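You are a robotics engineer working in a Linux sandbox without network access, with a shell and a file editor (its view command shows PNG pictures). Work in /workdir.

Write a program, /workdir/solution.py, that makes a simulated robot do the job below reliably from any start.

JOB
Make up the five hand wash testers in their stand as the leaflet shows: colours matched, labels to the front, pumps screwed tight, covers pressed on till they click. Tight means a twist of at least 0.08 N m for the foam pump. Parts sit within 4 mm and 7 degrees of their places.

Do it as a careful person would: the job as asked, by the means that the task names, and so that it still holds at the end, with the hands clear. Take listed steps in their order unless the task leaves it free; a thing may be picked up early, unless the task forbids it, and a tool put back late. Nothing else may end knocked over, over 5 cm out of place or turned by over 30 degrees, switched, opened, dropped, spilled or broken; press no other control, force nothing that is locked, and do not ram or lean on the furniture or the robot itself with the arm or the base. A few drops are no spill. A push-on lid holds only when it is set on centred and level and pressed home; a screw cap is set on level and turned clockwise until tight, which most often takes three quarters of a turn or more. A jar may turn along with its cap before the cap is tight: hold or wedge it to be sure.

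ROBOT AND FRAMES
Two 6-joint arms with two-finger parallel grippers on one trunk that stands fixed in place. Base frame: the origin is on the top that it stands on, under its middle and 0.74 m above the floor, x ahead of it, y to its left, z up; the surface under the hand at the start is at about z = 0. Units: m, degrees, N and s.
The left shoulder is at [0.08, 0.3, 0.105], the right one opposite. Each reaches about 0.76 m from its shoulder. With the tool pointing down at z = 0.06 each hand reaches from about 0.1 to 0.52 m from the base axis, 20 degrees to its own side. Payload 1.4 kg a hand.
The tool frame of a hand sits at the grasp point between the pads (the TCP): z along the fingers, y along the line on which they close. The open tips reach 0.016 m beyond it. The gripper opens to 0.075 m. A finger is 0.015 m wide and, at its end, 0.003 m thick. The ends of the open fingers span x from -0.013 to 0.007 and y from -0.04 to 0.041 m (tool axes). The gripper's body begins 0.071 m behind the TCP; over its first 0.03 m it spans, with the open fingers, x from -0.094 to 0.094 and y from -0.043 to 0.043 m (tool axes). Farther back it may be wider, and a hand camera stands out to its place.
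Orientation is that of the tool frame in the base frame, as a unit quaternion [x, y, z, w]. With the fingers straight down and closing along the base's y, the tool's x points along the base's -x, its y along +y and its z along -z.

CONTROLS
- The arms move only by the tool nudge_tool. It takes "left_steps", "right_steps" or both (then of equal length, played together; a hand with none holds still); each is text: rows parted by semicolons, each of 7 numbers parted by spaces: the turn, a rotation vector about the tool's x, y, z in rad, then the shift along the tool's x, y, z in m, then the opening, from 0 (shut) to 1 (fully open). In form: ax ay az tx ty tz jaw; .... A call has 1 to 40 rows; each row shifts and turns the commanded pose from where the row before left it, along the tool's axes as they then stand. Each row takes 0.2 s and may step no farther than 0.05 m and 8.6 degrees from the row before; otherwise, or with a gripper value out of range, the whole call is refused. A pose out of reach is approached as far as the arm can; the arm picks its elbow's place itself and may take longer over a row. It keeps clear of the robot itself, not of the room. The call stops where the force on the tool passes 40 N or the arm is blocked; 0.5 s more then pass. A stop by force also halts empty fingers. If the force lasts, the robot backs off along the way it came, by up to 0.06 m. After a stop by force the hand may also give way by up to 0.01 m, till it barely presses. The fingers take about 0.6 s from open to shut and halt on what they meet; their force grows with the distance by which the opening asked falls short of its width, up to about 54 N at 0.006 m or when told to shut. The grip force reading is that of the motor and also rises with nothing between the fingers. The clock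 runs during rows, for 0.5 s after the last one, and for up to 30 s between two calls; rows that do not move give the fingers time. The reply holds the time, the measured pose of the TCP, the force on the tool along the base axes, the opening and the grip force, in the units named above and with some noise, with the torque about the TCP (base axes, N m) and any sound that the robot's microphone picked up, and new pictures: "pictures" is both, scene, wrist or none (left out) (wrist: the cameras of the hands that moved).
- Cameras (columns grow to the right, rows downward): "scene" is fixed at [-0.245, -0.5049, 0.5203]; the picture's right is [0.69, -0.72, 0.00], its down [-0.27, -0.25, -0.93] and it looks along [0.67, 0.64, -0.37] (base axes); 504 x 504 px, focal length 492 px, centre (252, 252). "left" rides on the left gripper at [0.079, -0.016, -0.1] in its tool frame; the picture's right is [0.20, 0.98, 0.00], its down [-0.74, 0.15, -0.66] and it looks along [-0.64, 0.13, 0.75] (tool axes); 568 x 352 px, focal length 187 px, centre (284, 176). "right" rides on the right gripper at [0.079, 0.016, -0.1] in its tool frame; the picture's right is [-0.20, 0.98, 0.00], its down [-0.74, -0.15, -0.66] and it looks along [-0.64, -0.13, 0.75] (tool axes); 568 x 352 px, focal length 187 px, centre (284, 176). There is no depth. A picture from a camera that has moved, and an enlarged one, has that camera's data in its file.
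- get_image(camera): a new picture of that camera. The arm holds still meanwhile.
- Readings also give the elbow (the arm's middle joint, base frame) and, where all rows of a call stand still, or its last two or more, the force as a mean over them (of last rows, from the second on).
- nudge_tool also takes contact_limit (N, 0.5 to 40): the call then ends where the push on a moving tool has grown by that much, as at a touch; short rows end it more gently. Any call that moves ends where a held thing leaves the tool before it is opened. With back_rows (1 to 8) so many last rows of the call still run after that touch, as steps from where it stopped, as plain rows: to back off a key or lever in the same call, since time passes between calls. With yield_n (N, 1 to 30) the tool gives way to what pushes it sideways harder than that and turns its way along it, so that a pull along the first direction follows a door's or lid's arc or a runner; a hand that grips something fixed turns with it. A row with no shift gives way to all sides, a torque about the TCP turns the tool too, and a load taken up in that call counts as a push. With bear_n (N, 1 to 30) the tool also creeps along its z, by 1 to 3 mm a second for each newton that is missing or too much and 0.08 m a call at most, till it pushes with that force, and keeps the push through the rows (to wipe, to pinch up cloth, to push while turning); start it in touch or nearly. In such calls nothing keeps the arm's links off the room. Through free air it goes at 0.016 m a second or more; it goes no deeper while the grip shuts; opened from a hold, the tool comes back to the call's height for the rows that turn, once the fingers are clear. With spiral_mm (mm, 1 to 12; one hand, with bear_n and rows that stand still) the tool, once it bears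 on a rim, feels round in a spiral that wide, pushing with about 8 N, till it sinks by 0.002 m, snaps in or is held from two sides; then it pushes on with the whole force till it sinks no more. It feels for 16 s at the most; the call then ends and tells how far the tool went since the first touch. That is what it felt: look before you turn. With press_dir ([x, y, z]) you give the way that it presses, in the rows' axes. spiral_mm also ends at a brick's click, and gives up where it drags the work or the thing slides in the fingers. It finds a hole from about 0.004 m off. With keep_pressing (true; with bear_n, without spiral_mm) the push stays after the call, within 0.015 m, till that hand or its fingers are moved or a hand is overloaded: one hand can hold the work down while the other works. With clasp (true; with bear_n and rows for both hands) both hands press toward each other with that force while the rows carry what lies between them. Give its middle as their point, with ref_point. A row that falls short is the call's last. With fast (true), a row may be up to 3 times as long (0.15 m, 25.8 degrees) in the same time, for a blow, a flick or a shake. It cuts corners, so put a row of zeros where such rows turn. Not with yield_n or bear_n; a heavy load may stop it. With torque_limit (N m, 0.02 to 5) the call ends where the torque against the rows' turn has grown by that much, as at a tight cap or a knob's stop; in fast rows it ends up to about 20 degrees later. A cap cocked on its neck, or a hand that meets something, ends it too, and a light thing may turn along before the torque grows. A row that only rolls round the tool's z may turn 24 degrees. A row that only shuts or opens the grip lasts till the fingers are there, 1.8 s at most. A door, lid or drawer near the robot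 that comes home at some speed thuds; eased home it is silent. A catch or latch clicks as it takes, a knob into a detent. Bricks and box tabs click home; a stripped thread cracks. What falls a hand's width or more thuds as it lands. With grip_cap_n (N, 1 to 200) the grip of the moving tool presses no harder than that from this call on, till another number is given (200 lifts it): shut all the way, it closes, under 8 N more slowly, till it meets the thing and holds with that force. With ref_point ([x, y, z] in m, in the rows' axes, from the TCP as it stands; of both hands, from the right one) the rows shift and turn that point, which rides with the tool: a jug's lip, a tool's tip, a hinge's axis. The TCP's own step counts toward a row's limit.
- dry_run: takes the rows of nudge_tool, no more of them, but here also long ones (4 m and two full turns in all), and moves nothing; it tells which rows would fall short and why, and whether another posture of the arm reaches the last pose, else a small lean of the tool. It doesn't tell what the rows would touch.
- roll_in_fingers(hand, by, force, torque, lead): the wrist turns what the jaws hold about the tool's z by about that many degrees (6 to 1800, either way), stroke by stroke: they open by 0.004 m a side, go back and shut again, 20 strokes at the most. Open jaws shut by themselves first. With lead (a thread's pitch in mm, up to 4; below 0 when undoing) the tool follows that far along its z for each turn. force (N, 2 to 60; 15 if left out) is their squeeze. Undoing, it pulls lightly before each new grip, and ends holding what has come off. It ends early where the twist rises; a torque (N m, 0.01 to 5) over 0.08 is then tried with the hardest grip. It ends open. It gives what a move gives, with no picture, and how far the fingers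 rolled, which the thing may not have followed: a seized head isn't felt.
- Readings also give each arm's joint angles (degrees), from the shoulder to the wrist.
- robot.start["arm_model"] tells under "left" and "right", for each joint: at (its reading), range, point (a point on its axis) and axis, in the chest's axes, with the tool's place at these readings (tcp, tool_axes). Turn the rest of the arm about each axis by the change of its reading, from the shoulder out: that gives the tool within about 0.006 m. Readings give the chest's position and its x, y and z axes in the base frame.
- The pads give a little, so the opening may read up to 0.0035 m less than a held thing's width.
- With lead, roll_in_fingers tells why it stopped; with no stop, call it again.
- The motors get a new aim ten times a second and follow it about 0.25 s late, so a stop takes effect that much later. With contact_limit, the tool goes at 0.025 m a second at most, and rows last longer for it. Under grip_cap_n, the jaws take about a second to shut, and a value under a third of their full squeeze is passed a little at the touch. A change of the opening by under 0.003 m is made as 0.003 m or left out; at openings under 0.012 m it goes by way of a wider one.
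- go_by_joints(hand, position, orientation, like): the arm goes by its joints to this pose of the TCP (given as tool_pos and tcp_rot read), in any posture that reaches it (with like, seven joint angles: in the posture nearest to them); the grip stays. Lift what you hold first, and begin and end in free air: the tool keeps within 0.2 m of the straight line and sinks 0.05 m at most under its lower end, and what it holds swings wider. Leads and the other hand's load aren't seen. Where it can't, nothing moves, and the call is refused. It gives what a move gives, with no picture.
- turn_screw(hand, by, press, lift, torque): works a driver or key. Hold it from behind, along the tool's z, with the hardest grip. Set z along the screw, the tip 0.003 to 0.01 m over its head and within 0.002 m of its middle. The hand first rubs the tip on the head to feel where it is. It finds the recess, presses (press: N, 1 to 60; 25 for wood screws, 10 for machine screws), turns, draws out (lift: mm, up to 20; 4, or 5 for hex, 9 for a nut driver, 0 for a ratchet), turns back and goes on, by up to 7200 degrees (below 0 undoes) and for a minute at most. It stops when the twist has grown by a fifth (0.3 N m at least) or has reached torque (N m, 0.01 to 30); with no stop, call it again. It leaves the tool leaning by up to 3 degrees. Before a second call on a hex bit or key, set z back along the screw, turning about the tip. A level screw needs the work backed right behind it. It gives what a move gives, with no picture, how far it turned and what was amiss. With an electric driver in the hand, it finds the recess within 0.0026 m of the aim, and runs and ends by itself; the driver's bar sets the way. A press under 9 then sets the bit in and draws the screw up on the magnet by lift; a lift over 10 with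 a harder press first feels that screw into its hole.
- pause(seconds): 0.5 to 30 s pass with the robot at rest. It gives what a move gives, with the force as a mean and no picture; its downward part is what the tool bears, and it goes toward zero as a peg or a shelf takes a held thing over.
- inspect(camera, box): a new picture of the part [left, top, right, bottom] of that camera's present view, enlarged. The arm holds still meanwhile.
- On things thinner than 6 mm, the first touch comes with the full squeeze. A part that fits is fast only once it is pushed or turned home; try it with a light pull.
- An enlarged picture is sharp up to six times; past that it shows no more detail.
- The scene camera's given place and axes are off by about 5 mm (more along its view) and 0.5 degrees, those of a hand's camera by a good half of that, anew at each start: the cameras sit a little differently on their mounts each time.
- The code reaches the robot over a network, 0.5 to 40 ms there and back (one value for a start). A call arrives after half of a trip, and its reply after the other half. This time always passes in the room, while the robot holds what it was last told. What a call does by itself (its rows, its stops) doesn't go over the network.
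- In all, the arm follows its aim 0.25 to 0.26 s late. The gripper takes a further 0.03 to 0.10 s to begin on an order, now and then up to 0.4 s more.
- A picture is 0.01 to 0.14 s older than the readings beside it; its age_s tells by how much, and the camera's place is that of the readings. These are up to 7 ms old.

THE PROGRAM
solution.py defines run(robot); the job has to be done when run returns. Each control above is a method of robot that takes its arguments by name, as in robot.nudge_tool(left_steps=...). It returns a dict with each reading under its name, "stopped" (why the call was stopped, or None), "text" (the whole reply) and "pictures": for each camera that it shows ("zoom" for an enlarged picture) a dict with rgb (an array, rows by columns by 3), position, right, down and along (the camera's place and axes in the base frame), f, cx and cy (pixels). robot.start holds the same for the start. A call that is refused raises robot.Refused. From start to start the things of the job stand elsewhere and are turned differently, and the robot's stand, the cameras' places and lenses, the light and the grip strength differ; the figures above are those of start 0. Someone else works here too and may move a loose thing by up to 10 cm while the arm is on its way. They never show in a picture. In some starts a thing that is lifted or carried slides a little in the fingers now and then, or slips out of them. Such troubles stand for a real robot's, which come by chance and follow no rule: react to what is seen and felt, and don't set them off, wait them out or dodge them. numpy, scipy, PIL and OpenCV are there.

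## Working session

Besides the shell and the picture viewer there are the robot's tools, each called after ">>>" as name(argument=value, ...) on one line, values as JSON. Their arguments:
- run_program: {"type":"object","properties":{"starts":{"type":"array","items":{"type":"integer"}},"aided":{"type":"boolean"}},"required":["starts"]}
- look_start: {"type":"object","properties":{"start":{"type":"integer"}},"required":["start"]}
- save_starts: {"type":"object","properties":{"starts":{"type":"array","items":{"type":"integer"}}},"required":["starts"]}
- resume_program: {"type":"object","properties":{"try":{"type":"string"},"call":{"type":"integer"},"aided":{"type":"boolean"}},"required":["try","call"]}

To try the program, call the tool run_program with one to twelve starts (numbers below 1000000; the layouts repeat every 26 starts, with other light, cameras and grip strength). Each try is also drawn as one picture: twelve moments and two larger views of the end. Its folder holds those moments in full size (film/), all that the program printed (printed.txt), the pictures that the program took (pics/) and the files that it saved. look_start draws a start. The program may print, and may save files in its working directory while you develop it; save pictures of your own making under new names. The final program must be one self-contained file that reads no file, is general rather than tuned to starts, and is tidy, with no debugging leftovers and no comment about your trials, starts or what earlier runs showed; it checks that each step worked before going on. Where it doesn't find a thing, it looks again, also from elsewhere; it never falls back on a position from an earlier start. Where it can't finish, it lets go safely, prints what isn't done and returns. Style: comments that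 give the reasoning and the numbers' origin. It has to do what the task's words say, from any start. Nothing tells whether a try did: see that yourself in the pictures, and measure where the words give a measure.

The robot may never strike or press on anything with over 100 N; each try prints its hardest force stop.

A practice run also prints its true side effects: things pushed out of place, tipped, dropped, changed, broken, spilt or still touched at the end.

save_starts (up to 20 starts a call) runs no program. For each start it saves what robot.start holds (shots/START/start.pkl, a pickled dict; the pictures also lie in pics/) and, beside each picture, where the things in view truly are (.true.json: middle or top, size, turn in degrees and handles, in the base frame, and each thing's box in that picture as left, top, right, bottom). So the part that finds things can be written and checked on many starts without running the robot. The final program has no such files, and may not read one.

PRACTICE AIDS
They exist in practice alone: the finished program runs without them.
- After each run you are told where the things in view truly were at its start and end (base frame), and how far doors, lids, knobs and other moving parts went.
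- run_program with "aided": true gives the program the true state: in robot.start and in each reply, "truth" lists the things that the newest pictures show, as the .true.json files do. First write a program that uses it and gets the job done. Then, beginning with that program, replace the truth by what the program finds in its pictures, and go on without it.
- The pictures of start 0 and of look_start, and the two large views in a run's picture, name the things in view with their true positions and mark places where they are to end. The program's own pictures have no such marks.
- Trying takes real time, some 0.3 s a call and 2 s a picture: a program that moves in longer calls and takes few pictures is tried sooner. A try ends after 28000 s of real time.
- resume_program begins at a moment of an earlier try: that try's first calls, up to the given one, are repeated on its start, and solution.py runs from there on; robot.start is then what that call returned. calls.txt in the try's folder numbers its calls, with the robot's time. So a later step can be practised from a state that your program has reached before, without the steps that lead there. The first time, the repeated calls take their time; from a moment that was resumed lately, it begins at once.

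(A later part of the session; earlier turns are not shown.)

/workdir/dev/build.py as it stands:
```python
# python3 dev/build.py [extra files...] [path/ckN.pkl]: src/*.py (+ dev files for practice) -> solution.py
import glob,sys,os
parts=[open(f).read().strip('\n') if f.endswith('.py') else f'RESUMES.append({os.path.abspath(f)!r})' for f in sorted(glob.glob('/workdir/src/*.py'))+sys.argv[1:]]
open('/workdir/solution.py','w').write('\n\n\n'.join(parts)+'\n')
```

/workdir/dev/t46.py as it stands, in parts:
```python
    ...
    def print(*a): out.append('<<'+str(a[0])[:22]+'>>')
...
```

```bash
cd /workdir; python3 -c "
import cv2,numpy as np,glob
ims=[]
for s in range(1038,1048):
    f=sorted(glob.glob('runs/051_start%d/film/*.png'%s))[-1]
    i=cv2.imread(f); print(s,f.split('/')[-1],i.shape)
    h,w=i.shape[:2]
    i=i[int(.2*h):int(.8*h),int(.15*w):int(.95*w)]
    i=(255*(i/255)**.75).astype(np.uint8)
    i=cv2.resize(i,(400,300),interpolation=cv2.INTER_AREA)
    cv2.putText(i,str(s),(5,20),0,.6,(0,255,255),2); ims.append(i)
ims+=[0*ims[0]]*2
cv2.imwrite('dev/m.png',np.vstack([np.hstack(ims[k:k+4]) for k in (0,4,8)]))"
```

```text
1038 11_1451s.png (400, 640, 3)
1039 11_1434s.png (400, 640, 3)
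1040 11_1561s.png (400, 640, 3)
1041 11_1464s.png (400, 640, 3)
1042 11_1366s.png (400, 640, 3)
1043 11_1382s.png (400, 640, 3)
1044 11_1755s.png (400, 640, 3)
1045 11_1411s.png (400, 640, 3)
1046 11_1668s.png (400, 640, 3)
1047 11_1441s.png (400, 640, 3)
```

View /workdir/dev/m.png

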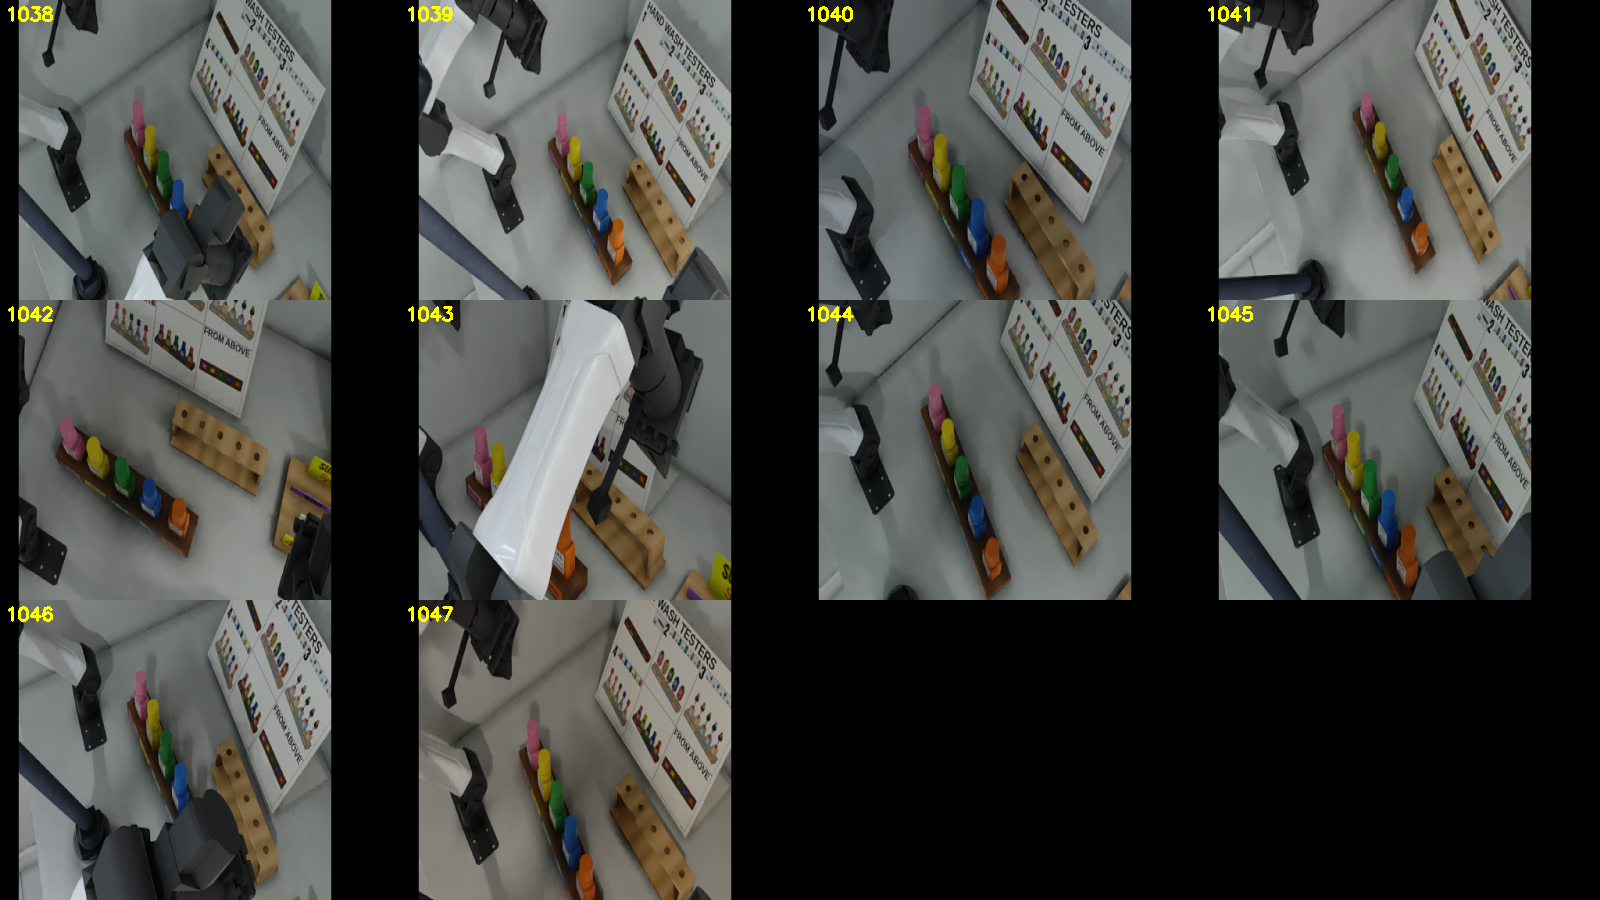

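```bash
cd /workdir && python3 -c "
import cv2,numpy as np,glob
fs=sorted(glob.glob('runs/051_start1041/film/*.png'))
ims=[]
for f in fs:
    i=cv2.imread(f)[90:330,200:520]
    i=(255*(i/255)**.75).astype(np.uint8)
    cv2.putText(i,f.split('/')[-1],(5,15),0,.5,(0,255,255),1); ims.append(i)
cv2.imwrite('dev/m.png',np.vstack([np.hstack(ims[k:k+4]) for k in (0,4,8)]))"
```

```text
(no output)
```

View /workdir/dev/m.png

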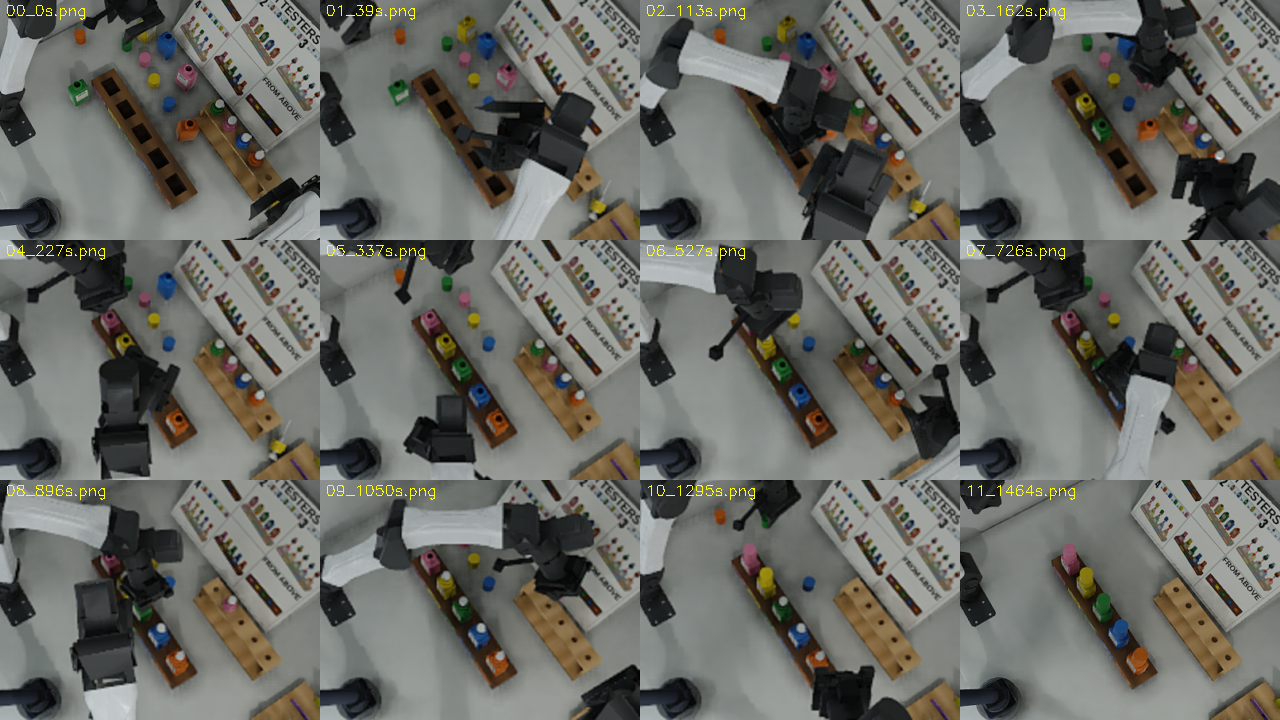

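```bash
cd /workdir && python3 -c "
import cv2,numpy as np,glob
fs=sorted(glob.glob('runs/051_start1041/film/*.png'))
ims=[]
for k in (1,4,5,8,11):
    i=cv2.imread(fs[k])[90+100:90+210,200+185:200+300]
    i=(255*(i/255)**.75).astype(np.uint8)
    i=cv2.resize(i,None,fx=2.6,fy=2.6,interpolation=cv2.INTER_CUBIC)
    for x in range(0,i.shape[1],26): i[::4,x]=(255,255,0)
    for y in range(0,i.shape[0],26): i[y,::4]=(255,255,0)
    ims.append(i)
cv2.imwrite('dev/m.png',np.hstack(ims))"; md5sum solution.py
```

```text
73eacb25bd19e2c747a8d100037b0dc0  solution.py
```

View /workdir/dev/m.png

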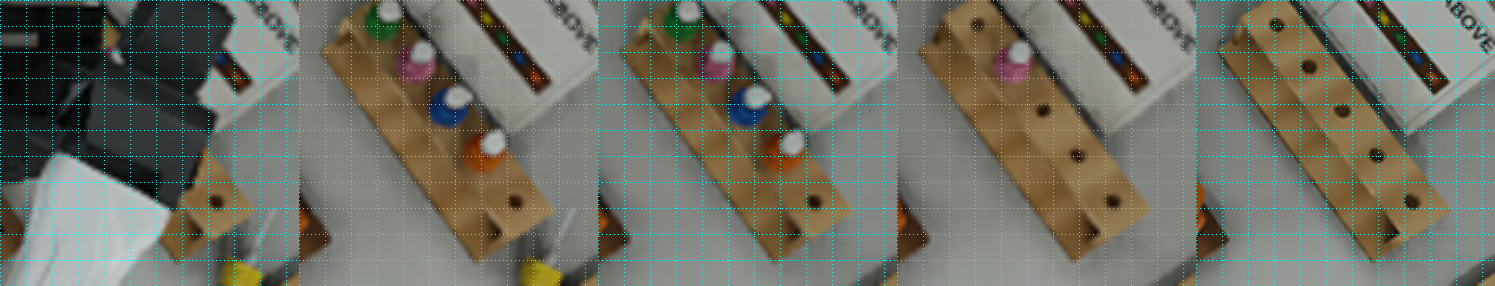

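>>> run_program(starts=[1048,1049,1050,1051,1052,1053,1054,1055])

```text
start 1048: the program ran to its end; ended at 1358 s after 1052 calls; force stops 0; side effects: none; picture: runs/052_start1048/film.png
truly, at the start (base frame, m): tester stand middle [0.302, 0.087, 0.017], turned -95.0 degrees; tester bottle middle [0.52, 0.146, 0.044], turned -98.0 degrees; tester bottle middle [0.508, 0.381, 0.044], turned -173.0 degrees; tester bottle middle [0.479, 0.086, 0.044], turned 3.0 degrees; tester bottle middle [0.496, 0.246, 0.044], turned -102.0 degrees; tester bottle middle [0.298, 0.342, 0.044], turned 10.0 degrees; foam pump middle [0.5, -0.055, 0.065], turned -90.0 degrees; pump cover middle [0.398, 0.222, 0.017], turned 108.0 degrees; foam pump middle [0.496, -0.268, 0.017], turned -122.0 degrees; pump cover middle [0.408, 0.14, 0.017], turned 105.0 degrees; foam pump middle [0.5, -0.005, 0.065], turned 10.0 degrees; pump cover middle [0.379, 0.352, 0.017], turned 55.0 degrees; foam pump middle [0.5, -0.105, 0.065], turned 60.0 degrees; pump cover middle [0.388, 0.08, 0.017], turned 171.0 degrees; foam pump middle [0.5, -0.155, 0.065], turned 110.0 degrees; pump cover middle [0.436, 0.336, 0.017], turned 86.0 degrees
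truly, at the end (base frame, m): tester stand middle [0.302, 0.087, 0.017], turned -95.0 degrees; tester bottle middle [0.315, 0.238, 0.052], turned -95.0 degrees; tester bottle middle [0.308, 0.163, 0.052], turned -95.0 degrees; tester bottle middle [0.301, 0.087, 0.052], turned -95.0 degrees; tester bottle middle [0.296, 0.012, 0.052], turned -95.0 degrees; tester bottle middle [0.289, -0.064, 0.052], turned -95.0 degrees; foam pump middle [0.315, 0.238, 0.075], turned -98.0 degrees; pump cover middle [0.315, 0.238, 0.116], turned 137.0 degrees; foam pump middle [0.308, 0.163, 0.075], turned 160.0 degrees; pump cover middle [0.308, 0.163, 0.116], turned 23.0 degrees; foam pump middle [0.301, 0.087, 0.075], turned -10.0 degrees; pump cover middle [0.301, 0.087, 0.116], turned -9.0 degrees; foam pump middle [0.296, 0.012, 0.075], turned 75.0 degrees; pump cover middle [0.296, 0.012, 0.116], turned -124.0 degrees; foam pump middle [0.289, -0.064, 0.075], turned 178.0 degrees; pump cover middle [0.289, -0.064, 0.116], turned -16.0 degrees
All five testers are made up.

start 1049: the program ran to its end; ended at 1700 s after 1314 calls; force stops 0; side effects: none; picture: runs/052_start1049/film.png
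truly, at the start (base frame, m): tester stand middle [0.153, 0.031, 0.017], turned -95.0 degrees; tester bottle middle [0.362, 0.189, 0.044], turned -78.0 degrees; tester bottle middle [0.368, 0.378, 0.044], turned 106.0 degrees; tester bottle middle [0.259, -0.016, 0.044], turned 34.0 degrees; tester bottle middle [0.524, 0.372, 0.044], turned -10.0 degrees; tester bottle middle [0.171, 0.326, 0.044], turned -73.0 degrees; foam pump middle [0.357, -0.062, 0.065], turned -91.0 degrees; pump cover middle [0.257, 0.233, 0.017], turned 110.0 degrees; foam pump middle [0.363, -0.254, 0.022], turned 138.0 degrees; pump cover middle [0.264, 0.153, 0.017], turned 111.0 degrees; foam pump middle [0.358, -0.012, 0.065], turned 9.0 degrees; pump cover middle [0.354, 0.275, 0.017], turned 91.0 degrees; foam pump middle [0.356, -0.112, 0.065], turned 59.0 degrees; pump cover middle [0.252, 0.092, 0.017], turned 76.0 degrees; foam pump middle [0.355, -0.162, 0.065], turned 109.0 degrees; pump cover middle [0.3, 0.37, 0.017], turned 82.0 degrees
truly, at the end (base frame, m): tester stand middle [0.153, 0.032, 0.017], turned -95.0 degrees; tester bottle middle [0.165, 0.182, 0.052], turned -95.0 degrees; tester bottle middle [0.16, 0.107, 0.052], turned -94.0 degrees; tester bottle middle [0.154, 0.032, 0.052], turned -95.0 degrees; tester bottle middle [0.147, -0.043, 0.052], turned -95.0 degrees; tester bottle middle [0.142, -0.121, 0.052], turned -95.0 degrees; foam pump middle [0.165, 0.182, 0.075], turned 60.0 degrees; pump cover middle [0.165, 0.182, 0.116], turned 31.0 degrees; foam pump middle [0.16, 0.107, 0.075], turned 32.0 degrees; pump cover middle [0.16, 0.107, 0.116], turned 1.0 degrees; foam pump middle [0.154, 0.032, 0.075], turned 11.0 degrees; pump cover middle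 [0.154, 0.032, 0.116], turned 68.0 degrees; foam pump middle [0.147, -0.043, 0.075], turned 69.0 degrees; pump cover middle [0.147, -0.043, 0.116], turned 107.0 degrees; foam pump middle [0.142, -0.121, 0.075], turned 119.0 degrees; pump cover middle [0.142, -0.121, 0.116], turned -44.0 degrees
the green cover is not as it was
the orange cover is not as it was
All five testers are made up.

start 1050: the program ran to its end; ended at 1542 s after 1282 calls; force stops 0; side effects: none; picture: runs/052_start1050/film.png
truly, at the start (base frame, m): tester stand middle [0.335, 0.07, 0.017], turned -90.0 degrees; tester bottle middle [0.499, 0.081, 0.044], turned -169.0 degrees; tester bottle middle [0.414, 0.368, 0.044], turned -2.0 degrees; tester bottle middle [0.227, 0.019, 0.044], turned 11.0 degrees; tester bottle middle [0.524, 0.197, 0.044], turned -115.0 degrees; tester bottle middle [0.484, 0.367, 0.044], turned -137.0 degrees; foam pump middle [0.445, -0.072, 0.065], turned -90.0 degrees; pump cover middle [0.465, 0.235, 0.017], turned 94.0 degrees; foam pump middle [0.444, -0.222, 0.065], turned -40.0 degrees; pump cover middle [0.455, 0.15, 0.017], turned 79.0 degrees; foam pump middle [0.445, -0.022, 0.065], turned 10.0 degrees; pump cover middle [0.339, 0.323, 0.017], turned 58.0 degrees; foam pump middle [0.445, -0.122, 0.065], turned 60.0 degrees; pump cover middle [0.439, 0.044, 0.017], turned 12.0 degrees; foam pump middle [0.444, -0.172, 0.065], turned 110.0 degrees; pump cover middle [0.28, 0.365, 0.017], turned 107.0 degrees
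truly, at the end (base frame, m): tester stand middle [0.335, 0.07, 0.017], turned -90.0 degrees; tester bottle middle [0.336, 0.221, 0.052], turned -90.0 degrees; tester bottle middle [0.336, 0.147, 0.052], turned -90.0 degrees; tester bottle middle [0.336, 0.069, 0.052], turned -90.0 degrees; tester bottle middle [0.335, -0.007, 0.052], turned -90.0 degrees; tester bottle middle [0.334, -0.083, 0.052], turned -90.0 degrees; foam pump middle [0.336, 0.221, 0.075], turned -93.0 degrees; pump cover middle [0.336, 0.221, 0.116], turned 65.0 degrees; foam pump middle [0.336, 0.147, 0.075], turned -47.0 degrees; pump cover middle [0.336, 0.147, 0.116], turned 127.0 degrees; foam pump middle [0.336, 0.069, 0.075], turned -24.0 degrees; pump cover middle [0.336, 0.069, 0.116], turned -3.0 degrees; foam pump middle [0.335, -0.007, 0.075], turned -76.0 degrees; pump cover middle [0.335, -0.007, 0.116], turned 56.0 degrees; foam pump middle [0.334, -0.083, 0.075], turned 127.0 degrees; pump cover middle [0.334, -0.083, 0.116], turned -8.0 degrees
All five testers are made up.

start 1051: the program ran to its end; ended at 2776 s after 2016 calls; force stops 1, the hardest at 40 N; side effects: none; picture: runs/052_start1051/film.png
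truly, at the start (base frame, m): tester stand middle [0.302, 0.144, 0.017], turned -88.0 degrees; tester bottle middle [0.441, 0.41, 0.044], turned 119.0 degrees; tester bottle middle [0.187, 0.401, 0.044], turned 112.0 degrees; tester bottle middle [0.165, 0.065, 0.044], turned 40.0 degrees; tester bottle middle [0.549, 0.399, 0.044], turned 121.0 degrees; tester bottle middle [0.461, 0.277, 0.044], turned 83.0 degrees; foam pump middle [0.457, -0.012, 0.065], turned -92.0 degrees; pump cover middle [0.383, 0.265, 0.017], turned 71.0 degrees; foam pump middle [0.451, -0.209, 0.022], turned 134.0 degrees; pump cover middle [0.473, 0.156, 0.017], turned 41.0 degrees; foam pump middle [0.459, 0.038, 0.065], turned 8.0 degrees; pump cover middle [0.402, 0.323, 0.017], turned 74.0 degrees; foam pump middle [0.455, -0.062, 0.065], turned 58.0 degrees; pump cover middle [0.41, 0.103, 0.017], turned 87.0 degrees; foam pump middle [0.453, -0.112, 0.065], turned 108.0 degrees; pump cover middle [0.273, 0.447, 0.017], turned 97.0 degrees
truly, at the end (base frame, m): tester stand middle [0.302, 0.144, 0.017], turned -88.0 degrees; tester bottle middle [0.296, 0.295, 0.052], turned -88.0 degrees; tester bottle middle [0.299, 0.219, 0.052], turned -88.0 degrees; tester bottle middle [0.302, 0.143, 0.052], turned -87.0 degrees; tester bottle middle [0.304, 0.067, 0.052], turned -88.0 degrees; tester bottle middle [0.309, -0.007, 0.052], turned -88.0 degrees; foam pump middle [0.296, 0.295, 0.075], turned -90.0 degrees; pump cover middle [0.296, 0.295, 0.116], turned 71.0 degrees; foam pump middle [0.299, 0.219, 0.075], turned 130.0 degrees; pump cover middle [0.299, 0.219, 0.116], turned 43.0 degrees; foam pump middle [0.302, 0.143, 0.075], turned 15.0 degrees; pump cover middle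 [0.302, 0.143, 0.116], turned 81.0 degrees; foam pump middle [0.304, 0.067, 0.075], turned 63.0 degrees; pump cover middle [0.304, 0.067, 0.116], turned -30.0 degrees; foam pump middle [0.309, -0.007, 0.075], turned 123.0 degrees; pump cover middle [0.309, -0.007, 0.116], turned -169.0 degrees
the green bottle is not as it was
the orange bottle is not as it was
the yellow bottle is not as it was
the left arm was held up
the green bottle is not as it was
the left arm was held up
the left arm was held up
the left arm was held up
the right arm was held up
the pink bottle is not as it was
the left arm stopped: stopped in row 4 (left hand): the force on the tool passed its limit at 40 N (the readings are from after the stop); the commanded pose is now the measured one
the left arm was held up
the blue bottle is not as it was
the blue bottle is not as it was
the blue bottle is not as it was
the blue bottle is not as it was
the left arm was held up
something is in the right hand's way
the left arm was held up
the rack has been moved
the yellow pump is not as it was
the yellow pump is not as it was
the yellow pump is not as it was
the yellow pump is not as it was
the left arm was held up
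the left arm was held up
the blue cover is not as it was
the pink cover is not as it was
the right arm was held up
the green bottle is not as it was
the left arm was held up
the green bottle is not as it was
the green bottle is not as it was
the right arm was held up
the green bottle is not as it was
the green cover is not as it was
All five testers are made up.

start 1052: the program ran to its end; ended at 1622 s after 1295 calls; force stops 0; side effects: none; picture: runs/052_start1052/film.png
truly, at the start (base frame, m): tester stand middle [0.308, 0.076, 0.017], turned -86.0 degrees; tester bottle middle [0.605, 0.388, 0.044], turned -131.0 degrees; tester bottle middle [0.337, 0.364, 0.044], turned 57.0 degrees; tester bottle middle [0.508, 0.108, 0.044], turned 34.0 degrees; tester bottle middle [0.488, 0.31, 0.044], turned -1.0 degrees; tester bottle middle [0.506, 0.189, 0.044], turned -65.0 degrees; foam pump middle [0.456, -0.065, 0.065], turned -97.0 degrees; pump cover middle [0.398, 0.223, 0.017], turned -23.0 degrees; foam pump middle [0.438, -0.214, 0.065], turned -47.0 degrees; pump cover middle [0.446, 0.166, 0.017], turned 77.0 degrees; foam pump middle [0.462, -0.016, 0.065], turned 3.0 degrees; pump cover middle [0.507, 0.256, 0.017], turned 80.0 degrees; foam pump middle [0.45, -0.115, 0.065], turned 53.0 degrees; pump cover middle [0.397, 0.087, 0.017], turned -24.0 degrees; foam pump middle [0.444, -0.165, 0.065], turned 103.0 degrees; pump cover middle [0.393, 0.282, 0.017], turned 103.0 degrees
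truly, at the end (base frame, m): tester stand middle [0.308, 0.076, 0.017], turned -86.0 degrees; tester bottle middle [0.296, 0.228, 0.052], turned -85.0 degrees; tester bottle middle [0.303, 0.152, 0.052], turned -86.0 degrees; tester bottle middle [0.307, 0.076, 0.052], turned -84.0 degrees; tester bottle middle [0.313, 0.001, 0.052], turned -84.0 degrees; tester bottle middle [0.319, -0.076, 0.052], turned -85.0 degrees; foam pump middle [0.296, 0.228, 0.075], turned -140.0 degrees; pump cover middle [0.296, 0.228, 0.116], turned -95.0 degrees; foam pump middle [0.303, 0.152, 0.075], turned -44.0 degrees; pump cover middle [0.303, 0.152, 0.116], turned 91.0 degrees; foam pump middle [0.307, 0.076, 0.075], turned -66.0 degrees; pump cover middle [0.307, 0.076, 0.116], turned -8.0 degrees; foam pump middle [0.313, 0.001, 0.075], turned 76.0 degrees; pump cover middle [0.313, 0.001, 0.116], turned 91.0 degrees; foam pump middle [0.319, -0.076, 0.075], turned 111.0 degrees; pump cover middle [0.319, -0.076, 0.116], turned 49.0 degrees
the left arm was held up
the left arm was held up
All five testers are made up.

start 1053: the program ran to its end; ended at 1540 s after 1177 calls; force stops 0; side effects: none; picture: runs/052_start1053/film.png
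truly, at the start (base frame, m): tester stand middle [0.288, 0.056, 0.017], turned -78.0 degrees; tester bottle middle [0.559, 0.341, 0.044], turned 144.0 degrees; tester bottle middle [0.42, 0.41, 0.044], turned -84.0 degrees; tester bottle middle [0.489, 0.199, 0.044], turned 112.0 degrees; tester bottle middle [0.487, 0.31, 0.044], turned 90.0 degrees; tester bottle middle [0.263, 0.355, 0.044], turned -14.0 degrees; foam pump middle [0.442, -0.078, 0.065], turned -78.0 degrees; pump cover middle [0.399, 0.231, 0.017], turned 94.0 degrees; foam pump middle [0.473, -0.225, 0.065], turned -28.0 degrees; pump cover middle [0.4, 0.115, 0.017], turned 75.0 degrees; foam pump middle [0.511, 0.083, 0.022], turned 62.0 degrees; pump cover middle [0.388, 0.3, 0.017], turned 96.0 degrees; foam pump middle [0.452, -0.127, 0.065], turned 72.0 degrees; pump cover middle [0.434, 0.047, 0.017], turned -40.0 degrees; foam pump middle [0.463, -0.176, 0.065], turned 122.0 degrees; pump cover middle [0.354, 0.382, 0.017], turned 81.0 degrees
truly, at the end (base frame, m): tester stand middle [0.288, 0.056, 0.017], turned -78.0 degrees; tester bottle middle [0.256, 0.204, 0.052], turned -78.0 degrees; tester bottle middle [0.271, 0.13, 0.052], turned -77.0 degrees; tester bottle middle [0.289, 0.056, 0.052], turned -76.0 degrees; tester bottle middle [0.304, -0.018, 0.052], turned -78.0 degrees; tester bottle middle [0.321, -0.093, 0.052], turned -78.0 degrees; foam pump middle [0.256, 0.204, 0.075], turned -85.0 degrees; pump cover middle [0.256, 0.204, 0.116], turned 106.0 degrees; foam pump middle [0.271, 0.13, 0.075], turned 137.0 degrees; pump cover middle [0.271, 0.13, 0.116], turned 81.0 degrees; foam pump middle [0.289, 0.056, 0.075], turned -146.0 degrees; pump cover middle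 [0.289, 0.056, 0.116], turned 28.0 degrees; foam pump middle [0.304, -0.018, 0.075], turned 90.0 degrees; pump cover middle [0.304, -0.018, 0.116], turned 21.0 degrees; foam pump middle [0.321, -0.093, 0.075], turned -91.0 degrees; pump cover middle [0.321, -0.093, 0.116], turned -18.0 degrees
the green pump is not as it was
the right arm was held up
All five testers are made up.

start 1054: the program ran to its end; ended at 1550 s after 1269 calls; force stops 0; side effects: none; picture: runs/052_start1054/film.png
truly, at the start (base frame, m): tester stand middle [0.205, 0.035, 0.017], turned -91.0 degrees; tester bottle middle [0.422, 0.324, 0.044], turned -78.0 degrees; tester bottle middle [0.236, 0.381, 0.044], turned 112.0 degrees; tester bottle middle [0.407, 0.122, 0.044], turned -87.0 degrees; tester bottle middle [0.488, 0.376, 0.044], turned 133.0 degrees; tester bottle middle [0.402, 0.24, 0.044], turned 37.0 degrees; foam pump middle [0.361, -0.062, 0.065], turned -93.0 degrees; pump cover middle [0.276, 0.229, 0.017], turned 82.0 degrees; foam pump middle [0.365, -0.256, 0.022], turned 34.0 degrees; pump cover middle [0.283, 0.173, 0.017], turned 69.0 degrees; foam pump middle [0.363, -0.012, 0.065], turned 7.0 degrees; pump cover middle [0.317, 0.293, 0.017], turned 74.0 degrees; foam pump middle [0.358, -0.112, 0.065], turned 57.0 degrees; pump cover middle [0.331, 0.102, 0.017], turned 75.0 degrees; foam pump middle [0.356, -0.162, 0.065], turned 107.0 degrees; pump cover middle [0.352, 0.376, 0.017], turned 159.0 degrees
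truly, at the end (base frame, m): tester stand middle [0.205, 0.035, 0.017], turned -91.0 degrees; tester bottle middle [0.206, 0.187, 0.052], turned -91.0 degrees; tester bottle middle [0.206, 0.111, 0.052], turned -92.0 degrees; tester bottle middle [0.204, 0.035, 0.052], turned -91.0 degrees; tester bottle middle [0.204, -0.041, 0.052], turned -90.0 degrees; tester bottle middle [0.202, -0.117, 0.052], turned -91.0 degrees; foam pump middle [0.206, 0.187, 0.075], turned -118.0 degrees; pump cover middle [0.206, 0.187, 0.116], turned 52.0 degrees; foam pump middle [0.206, 0.111, 0.075], turned -1.0 degrees; pump cover middle [0.206, 0.111, 0.116], turned 89.0 degrees; foam pump middle [0.204, 0.035, 0.075], turned -83.0 degrees; pump cover middle [0.204, 0.035, 0.116], turned 20.0 degrees; foam pump middle [0.204, -0.041, 0.075], turned 58.0 degrees; pump cover middle [0.204, -0.041, 0.116], turned 92.0 degrees; foam pump middle [0.202, -0.117, 0.075], turned 122.0 degrees; pump cover middle [0.202, -0.117, 0.116], turned 124.0 degrees
the yellow cover is not as it was
All five testers are made up.

start 1055: the program ran to its end; ended at 1314 s after 1122 calls; force stops 0; side effects: none; picture: runs/052_start1055/film.png
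truly, at the start (base frame, m): tester stand middle [0.223, 0.166, 0.017], turned -92.0 degrees; tester bottle middle [0.311, 0.064, 0.044], turned 136.0 degrees; tester bottle middle [0.416, 0.389, 0.044], turned -28.0 degrees; tester bottle middle [0.352, 0.15, 0.044], turned -6.0 degrees; tester bottle middle [0.406, 0.295, 0.044], turned 118.0 degrees; foam pump middle [0.406, 0.036, 0.065], turned -91.0 degrees; pump cover middle [0.335, 0.332, 0.017], turned 85.0 degrees; foam pump middle [0.383, -0.178, 0.018], turned -155.0 degrees; pump cover middle [0.335, 0.258, 0.017], turned -37.0 degrees; foam pump middle [0.407, 0.086, 0.065], turned 9.0 degrees; pump cover middle [0.317, 0.39, 0.017], turned 82.0 degrees; foam pump middle [0.405, -0.014, 0.065], turned 59.0 degrees; pump cover middle [0.347, 0.203, 0.017], turned 96.0 degrees; foam pump middle [0.404, -0.064, 0.065], turned 109.0 degrees; pump cover middle [0.361, 0.459, 0.017], turned -173.0 degrees; name card middle [0.401, -0.279, 0.021], turned -91.0 degrees
truly, at the end (base frame, m): tester stand middle [0.223, 0.166, 0.017], turned -92.0 degrees; tester bottle middle [0.227, 0.318, 0.052], turned -91.0 degrees; tester bottle middle [0.225, 0.242, 0.052], turned -91.0 degrees; tester bottle middle [0.223, 0.166, 0.052], turned -90.0 degrees; tester bottle middle [0.221, 0.09, 0.052], turned -90.0 degrees; tester bottle middle [0.218, 0.014, 0.052], turned -90.0 degrees; foam pump middle [0.227, 0.318, 0.075], turned 57.0 degrees; pump cover middle [0.227, 0.318, 0.116], turned 124.0 degrees; foam pump middle [0.225, 0.242, 0.075], turned -136.0 degrees; pump cover middle [0.225, 0.242, 0.116], turned -114.0 degrees; foam pump middle [0.223, 0.166, 0.075], turned 4.0 degrees; pump cover middle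 [0.223, 0.166, 0.116], turned 30.0 degrees; foam pump middle [0.221, 0.09, 0.075], turned 30.0 degrees; pump cover middle [0.221, 0.09, 0.116], turned -19.0 degrees; foam pump middle [0.218, 0.014, 0.075], turned 127.0 degrees; pump cover middle [0.218, 0.014, 0.116], turned 116.0 degrees
All five testers are made up.
```

```bash
cd /workdir; cat dev/log.py; sed -n 60,120p dev/full.py; cat dev/r2.py
```

```text
import pickle,time
RESUME=None; RESUMES=[]
class Logged:
    """practice only: records every call"""
    def __init__(s,robot):
        s.r=robot; s.start=robot.start; s.Refused=robot.Refused; s.calls=[]; s.truth=robot.start.get('truth'); s.t=0
    def __getattr__(s,name):
        def call(**kw):
            if name=='nudge_tool': kw.setdefault('pictures','none')
            try: r=getattr(s.r,name)(**kw)
            except s.Refused as e: s.calls.append((name,kw,str(e))); raise
            s.t=r.get('time',s.t)
            if r.get('truth'): s.truth=r['truth']
            q=dict(r); q['pictures']={c:{k:v for k,v in p.items() if k!='rgb'} for c,p in r.get('pictures',{}).items()}
            s.calls.append((name,kw,q)); return r
        return call
    def dump(s): pickle.dump((s.start,s.calls,RESUME),open('log.pkl','wb'))
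    def checkpoint(s,S):
        G={id(v):k for k,v in globals().items() if isinstance(v,(type,Shape,Kind,Thing))}
        class P(pickle.Pickler):
            def persistent_id(_,o): return 'robot' if o is s else G.get(id(o))
        with open(f'ck{len(s.calls)+s.base}.pkl','wb') as f: fs=S.__dict__.pop('first_survey',None); P(f).dump(S)
    base=0
    def n(s): return len(s.calls)+s.base
    def save(s,name,data): open(name,"wb").write(data)
    def resume(s,path):
        s.base=int(path.split('/ck')[-1][:-4]); return load_checkpoint(path,s)
def load_checkpoint(path,robot):
    class U(pickle.Unpickler):
        def persistent_load(_,k): return robot if k=='robot' else globals()[k]
    S=U(open(path,'rb')).load()
    for p in S.world.parts: p.__dict__.setdefault('in_the_way',False)
    for a in S.arms:
        a.__dict__.setdefault('free_at',0.); a.__dict__.setdefault('trail',[a.q])
        if 1:
            shoulder,elbow,wrist,hinge=a.chain.points[1:5]; crest=elbow+.06*unit(np.cross(np.cross(wrist-elbow,UP),wrist-elbow)); motor=hinge+.04*unit((hinge-wrist)@a.chain.axes[4]*a.chain.axes[4])
            a.knuckles=[(1,(shoulder+2*elbow)/3,.045),(2,elbow,.054),(3,hinge,.045),(3,motor,.035)]+[(2,p,.04) for p in [*np.linspace(crest,wrist,5),elbow+(0,a.sign*.05,0)]]
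    return S
def mm(v,k=MM): return np.round(np.array(v,float)/k,1).tolist()
def mmdeg(g): return ' '.join(f'{v/MM:.1f}' for v in g[:3])+' / '+' '.join(f'{v/DEG:.1f}' for v in g[3:])
    wrap_(World,'shoot',after=shot)
    def fu0(s,pic,sup,w): robot.was={p:(p.found,p.frame) for p in s.parts}
    def fu1(s,r,pic,sup,w):
        for p,(f,T) in robot.was.items():
            if f!=p.found or size(gap(T,p.frame)[:3])>2*MM: note('  MOVED',p.name,p.found,mmdeg(gap(T,p.frame)),sup.get(p),tr(p))
    wrap_(World,'follow_up',fu0,fu1)
    wrap_(World,'reverse',lambda s,t,h: robot.n()>31 and note('  FLIP',t.name,round(t.facing,2),tr(t) if t is not s.stand else ''))
    def sent(s,r,aims,**k):
        if s.opening==0: robot.twist=s.reading('ft_torque')[2]
        if s.opening==0 and not s.held and s.reading('contact_force')[2]>3: robot.peak=s.reading('contact_force')[2]
        h=[l for l in s.reply['text'].splitlines() if l.startswith('heard')]
        if h: note('  ',h)
    robot.peak=0; wrap_(Arm,'send',after=sent)
    robot.moves=[]
    def f0(s,path,pace=1.0,free=True,**k): robot.f=(s.side,s.q.copy(),np.array(path[-1]),s.sag.copy(),free,pace,bool(s.held))
    wrap_(Arm,'follow',f0,lambda s,r,*a,**k: robot.moves.append(robot.f+(s.q.copy(),)))
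    return note
def MAIN(J):
    if not RESUME: J.first_survey()
    J.work(); J.finish()
def run(robot):
    global RESUME
    if RESUMES and not RESUME: RESUME=min(RESUMES,key=lambda f:abs(load_checkpoint(f,robot).arms[0].reply['time']-robot.start['time']))
    robot=Logged(robot); trace=[]; note=instrument(robot,trace); t0=time.process_time(); w0=time.time()
    try:
        if RESUME:
            J=robot.resume(RESUME)
            J.__dict__.setdefault('parked',{a:a.eased(own_side(a,*PARKED)) for a in J.arms}); J.__dict__.setdefault('lookouts',[(a,a.eased(own_side(a,*v))) for v in LOOKOUTS[:4] for a in J.arms])
            for p in J.world.parts: p.__dict__={**vars(Part(p.kind,p.colour,p.base)),**p.__dict__}
        else: J=Job(robot)
        MAIN(J)
    except Exception:
        trace.append(traceback.format_exc()); print(traceback.format_exc(limit=-2)[-500:])
    finally:
        robot.dump(); robot.save('trace.txt','\n'.join(trace).encode()+b'\n'); robot.save('moves.pkl',pickle.dumps(robot.moves)); robot.trace=trace; print('cpu %.0f wall %.0f MB %d'%(time.process_time()-t0,time.time()-w0,__import__('resource').getrusage(0).ru_maxrss>>10))
# replay a run through the current src + dev file; keeps pictures with overlays
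exec(open('/workdir/dev/rp.py').read())
import traceback
exec(open('/workdir/dev/log.py').read()); Logged=lambda r:r
for f in sys.argv[2].split(','):
    if f=='own': f=sys.argv[1]+'/solution.py'
    exec(compile(open(f).read(),f,'exec'))
Logged=lambda r:r
R=Replay(sys.argv[1]); R.dump=R.checkpoint=R.save=lambda *a:None; RESUME=R.resumed; R.base=int(RESUME.split('/ck')[-1][:-4]) if RESUME else 0; R.n=lambda:R.k+R.base; R.resume=lambda p:load_checkpoint(p,R)
if 'CK' in os.environ: RESUME=sys.argv[1]+'/ck'+os.environ['CK']+'.pkl'; R.k=int(os.environ['CK'])-R.base
class Calls:
    def __len__(s): return R.k
    def __getitem__(s,i): return CALLS[i]
SHOTS=[]; SC=int(os.environ.get("SC",1))
_fit=World.fit
def fit(self,*ps):
    r=_fit(self,*ps); globals()['W']=self
    for i,p in enumerate(ps):
        k=R.n()-len(ps)+1+i
        if not WANT or k in WANT: SHOTS.append((k,draw(p,self.known(),self.known(),SC))); PICS[k]=p
    return r
PICS={}; WANT=[int(v) for v in os.environ.get('WANT','').split()]
_shoot=World.shoot
def shoot(*a):
    if WANT and R.n()>=max(WANT): raise End()
    return _shoot(*a)
World.shoot=shoot
World.fit=fit
try: run(R)
except End: print('end of log')
except Exception as e:
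    traceback.print_exc(limit=-2); tb=e.__traceback__
    while tb.tb_next: tb=tb.tb_next
    L=tb.tb_frame.f_locals
def show(ks=None,cols=3,w=None):
    d=dict(SHOTS); tile([d[k] if w is None else cv2.resize(d[k],None,fx=w/d[k].shape[0],fy=w/d[k].shape[0],interpolation=cv2.INTER_AREA) for k in ks or sorted(d)],cols)
if len(sys.argv)>3: exec(sys.argv[3])
```

View /workdir/runs/052_start1051/film.png

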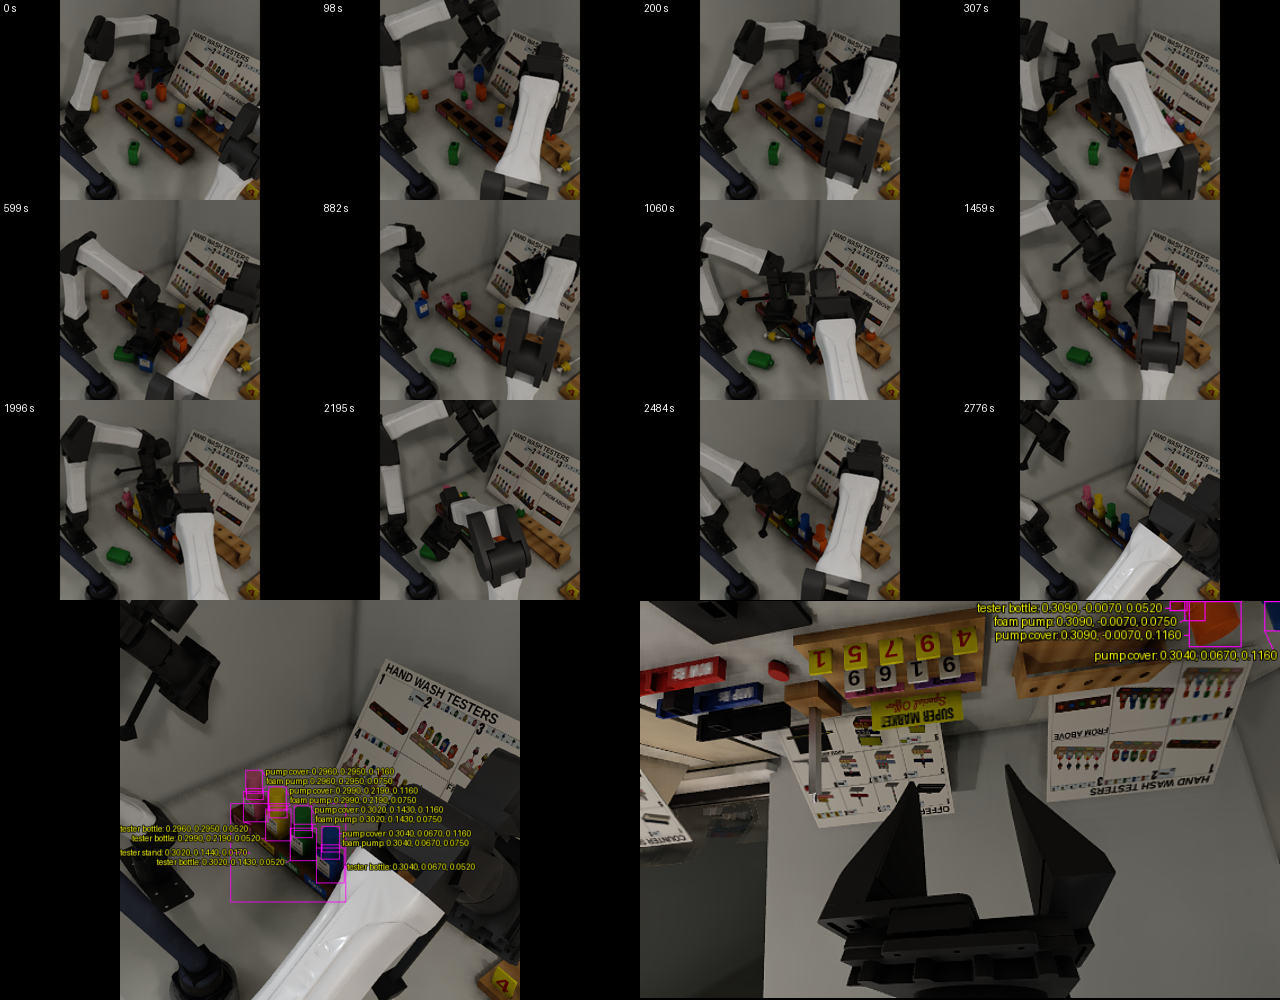

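```bash
cd /workdir && python3 dev/build.py dev/log.py dev/full.py
```

```text
(no output)
```

>>> run_program(starts=[1051,1052,1053], aided=true)

```text
start 1051: the program ran to its end; ended at 4935 s after 2813 calls; force stops 1, the hardest at 40 N; side effects: none; picture: runs/053_start1051/film.png
truly, at the start (base frame, m): tester stand middle [0.302, 0.144, 0.017], turned -88.0 degrees; tester bottle middle [0.441, 0.41, 0.044], turned 119.0 degrees; tester bottle middle [0.187, 0.401, 0.044], turned 112.0 degrees; tester bottle middle [0.165, 0.065, 0.044], turned 40.0 degrees; tester bottle middle [0.549, 0.399, 0.044], turned 121.0 degrees; tester bottle middle [0.461, 0.277, 0.044], turned 83.0 degrees; foam pump middle [0.457, -0.012, 0.065], turned -92.0 degrees; pump cover middle [0.383, 0.265, 0.017], turned 71.0 degrees; foam pump middle [0.451, -0.209, 0.022], turned 134.0 degrees; pump cover middle [0.473, 0.156, 0.017], turned 41.0 degrees; foam pump middle [0.459, 0.038, 0.065], turned 8.0 degrees; pump cover middle [0.402, 0.323, 0.017], turned 74.0 degrees; foam pump middle [0.455, -0.062, 0.065], turned 58.0 degrees; pump cover middle [0.41, 0.103, 0.017], turned 87.0 degrees; foam pump middle [0.453, -0.112, 0.065], turned 108.0 degrees; pump cover middle [0.273, 0.447, 0.017], turned 97.0 degrees
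truly, at the end (base frame, m): tester stand middle [0.302, 0.144, 0.017], turned -88.0 degrees; tester bottle middle [0.296, 0.296, 0.052], turned -87.0 degrees; tester bottle middle [0.298, 0.22, 0.052], turned -87.0 degrees; tester bottle middle [0.421, 0.215, 0.023], turned -92.0 degrees; tester bottle middle [0.305, 0.069, 0.052], turned -87.0 degrees; tester bottle middle [0.309, -0.008, 0.052], turned -88.0 degrees; foam pump middle [0.296, 0.296, 0.075], turned -83.0 degrees; pump cover middle [0.296, 0.296, 0.116], turned 23.0 degrees; foam pump middle [0.298, 0.22, 0.075], turned -151.0 degrees; pump cover middle [0.298, 0.22, 0.116], turned 81.0 degrees; foam pump middle [0.458, 0.038, 0.065], turned 8.0 degrees; pump cover middle [0.402, 0.323, 0.017], turned 74.0 degrees; foam pump middle [0.305, 0.069, 0.075], turned 135.0 degrees; pump cover middle [0.305, 0.069, 0.116], turned 11.0 degrees; foam pump middle [0.309, -0.008, 0.075], turned 125.0 degrees; pump cover middle [0.309, -0.008, 0.116], turned -176.0 degrees
the green bottle is not as it was
the orange bottle is not as it was
the orange bottle is not as it was
the yellow bottle is not as it was
the left arm stopped: stopped in row 4 (left hand): the force on the tool passed its limit at 40 N (the readings are from after the stop); the commanded pose is now the measured one
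the left arm was held up
the left arm stopped: stopped in row 3 (left hand): the held thing left the tool; the commanded pose is now the measured one
the green bottle is not as it was
the left arm was held up
the blue bottle is not as it was
the yellow pump is not as it was
the yellow pump is not as it was
the yellow pump is not as it was
the yellow pump is not as it was
the yellow pump is not as it was
the yellow pump is not as it was
the yellow pump is not as it was
the yellow pump is not as it was
the yellow pump is not as it was
the yellow pump is not as it was
the yellow pump is not as it was
the yellow pump is not as it was
the yellow pump is not as it was
the rack has been moved
the blue cover is not as it was
the green bottle is not as it was
the green bottle is not as it was
the green bottle is not as it was
the green bottle is not as it was
the green bottle is not as it was
the green bottle is not as it was
the green bottle is not as it was
the green bottle is not as it was
the green bottle is not as it was
the yellow pump is not as it was
the yellow pump is not as it was
the yellow pump is not as it was
the yellow pump is not as it was
the yellow pump is not as it was
the yellow pump is not as it was
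the yellow pump is not as it was
the green bottle is not as it was
the green bottle is not as it was
the green bottle is not as it was
the green bottle is not as it was
the green bottle is not as it was
the green bottle is not as it was
the green bottle is not as it was
the yellow pump is not as it was
the yellow pump is not as it was
the yellow pump is not as it was
the yellow pump is not fast yet
Not done: green bottle, green cover, green pump
cpu 2038 wall 4885 MB 517

start 1052: the program ran to its end; ended at 1485 s after 1182 calls; force stops 0; side effects: none; picture: runs/053_start1052/film.png
truly, at the start (base frame, m): tester stand middle [0.308, 0.076, 0.017], turned -86.0 degrees; tester bottle middle [0.605, 0.388, 0.044], turned -131.0 degrees; tester bottle middle [0.337, 0.364, 0.044], turned 57.0 degrees; tester bottle middle [0.508, 0.108, 0.044], turned 34.0 degrees; tester bottle middle [0.488, 0.31, 0.044], turned -1.0 degrees; tester bottle middle [0.506, 0.189, 0.044], turned -65.0 degrees; foam pump middle [0.456, -0.065, 0.065], turned -97.0 degrees; pump cover middle [0.398, 0.223, 0.017], turned -23.0 degrees; foam pump middle [0.438, -0.214, 0.065], turned -47.0 degrees; pump cover middle [0.446, 0.166, 0.017], turned 77.0 degrees; foam pump middle [0.462, -0.016, 0.065], turned 3.0 degrees; pump cover middle [0.507, 0.256, 0.017], turned 80.0 degrees; foam pump middle [0.45, -0.115, 0.065], turned 53.0 degrees; pump cover middle [0.397, 0.087, 0.017], turned -24.0 degrees; foam pump middle [0.444, -0.165, 0.065], turned 103.0 degrees; pump cover middle [0.393, 0.282, 0.017], turned 103.0 degrees
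truly, at the end (base frame, m): tester stand middle [0.308, 0.076, 0.017], turned -86.0 degrees; tester bottle middle [0.296, 0.227, 0.052], turned -85.0 degrees; tester bottle middle [0.302, 0.152, 0.052], turned -86.0 degrees; tester bottle middle [0.307, 0.076, 0.052], turned -86.0 degrees; tester bottle middle [0.313, 0.0, 0.052], turned -86.0 degrees; tester bottle middle [0.319, -0.076, 0.052], turned -84.0 degrees; foam pump middle [0.296, 0.227, 0.075], turned -123.0 degrees; pump cover middle [0.296, 0.227, 0.116], turned -98.0 degrees; foam pump middle [0.302, 0.152, 0.075], turned -41.0 degrees; pump cover middle [0.302, 0.152, 0.116], turned 90.0 degrees; foam pump middle [0.307, 0.076, 0.075], turned -3.0 degrees; pump cover middle [0.307, 0.076, 0.116], turned 2.0 degrees; foam pump middle [0.313, 0.0, 0.075], turned 78.0 degrees; pump cover middle [0.313, 0.0, 0.116], turned 78.0 degrees; foam pump middle [0.319, -0.076, 0.075], turned 123.0 degrees; pump cover middle [0.319, -0.076, 0.116], turned 61.0 degrees
All five testers are made up.
cpu 201 wall 1352 MB 378

start 1053: the program ran to its end; ended at 1779 s after 1417 calls; force stops 0; side effects: none; picture: runs/053_start1053/film.png
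truly, at the start (base frame, m): tester stand middle [0.288, 0.056, 0.017], turned -78.0 degrees; tester bottle middle [0.559, 0.341, 0.044], turned 144.0 degrees; tester bottle middle [0.42, 0.41, 0.044], turned -84.0 degrees; tester bottle middle [0.489, 0.199, 0.044], turned 112.0 degrees; tester bottle middle [0.487, 0.31, 0.044], turned 90.0 degrees; tester bottle middle [0.263, 0.355, 0.044], turned -14.0 degrees; foam pump middle [0.442, -0.078, 0.065], turned -78.0 degrees; pump cover middle [0.399, 0.231, 0.017], turned 94.0 degrees; foam pump middle [0.473, -0.225, 0.065], turned -28.0 degrees; pump cover middle [0.4, 0.115, 0.017], turned 75.0 degrees; foam pump middle [0.511, 0.083, 0.022], turned 62.0 degrees; pump cover middle [0.388, 0.3, 0.017], turned 96.0 degrees; foam pump middle [0.452, -0.127, 0.065], turned 72.0 degrees; pump cover middle [0.434, 0.047, 0.017], turned -40.0 degrees; foam pump middle [0.463, -0.176, 0.065], turned 122.0 degrees; pump cover middle [0.354, 0.382, 0.017], turned 81.0 degrees
truly, at the end (base frame, m): tester stand middle [0.288, 0.056, 0.017], turned -77.0 degrees; tester bottle middle [0.255, 0.204, 0.052], turned -79.0 degrees; tester bottle middle [0.271, 0.13, 0.052], turned -77.0 degrees; tester bottle middle [0.288, 0.055, 0.052], turned -77.0 degrees; tester bottle middle [0.305, -0.018, 0.052], turned -78.0 degrees; tester bottle middle [0.322, -0.093, 0.052], turned -78.0 degrees; foam pump middle [0.255, 0.204, 0.075], turned -89.0 degrees; pump cover middle [0.255, 0.204, 0.116], turned 91.0 degrees; foam pump middle [0.271, 0.13, 0.075], turned 116.0 degrees; pump cover middle [0.271, 0.13, 0.116], turned 59.0 degrees; foam pump middle [0.288, 0.055, 0.075], turned -128.0 degrees; pump cover middle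 [0.288, 0.055, 0.116], turned -142.0 degrees; foam pump middle [0.305, -0.018, 0.075], turned 108.0 degrees; pump cover middle [0.305, -0.018, 0.116], turned -9.0 degrees; foam pump middle [0.322, -0.093, 0.075], turned 180.0 degrees; pump cover middle [0.322, -0.093, 0.116], turned 16.0 degrees
something is in the left hand's way
the green cover is not as it was
All five testers are made up.
cpu 273 wall 1699 MB 464
```

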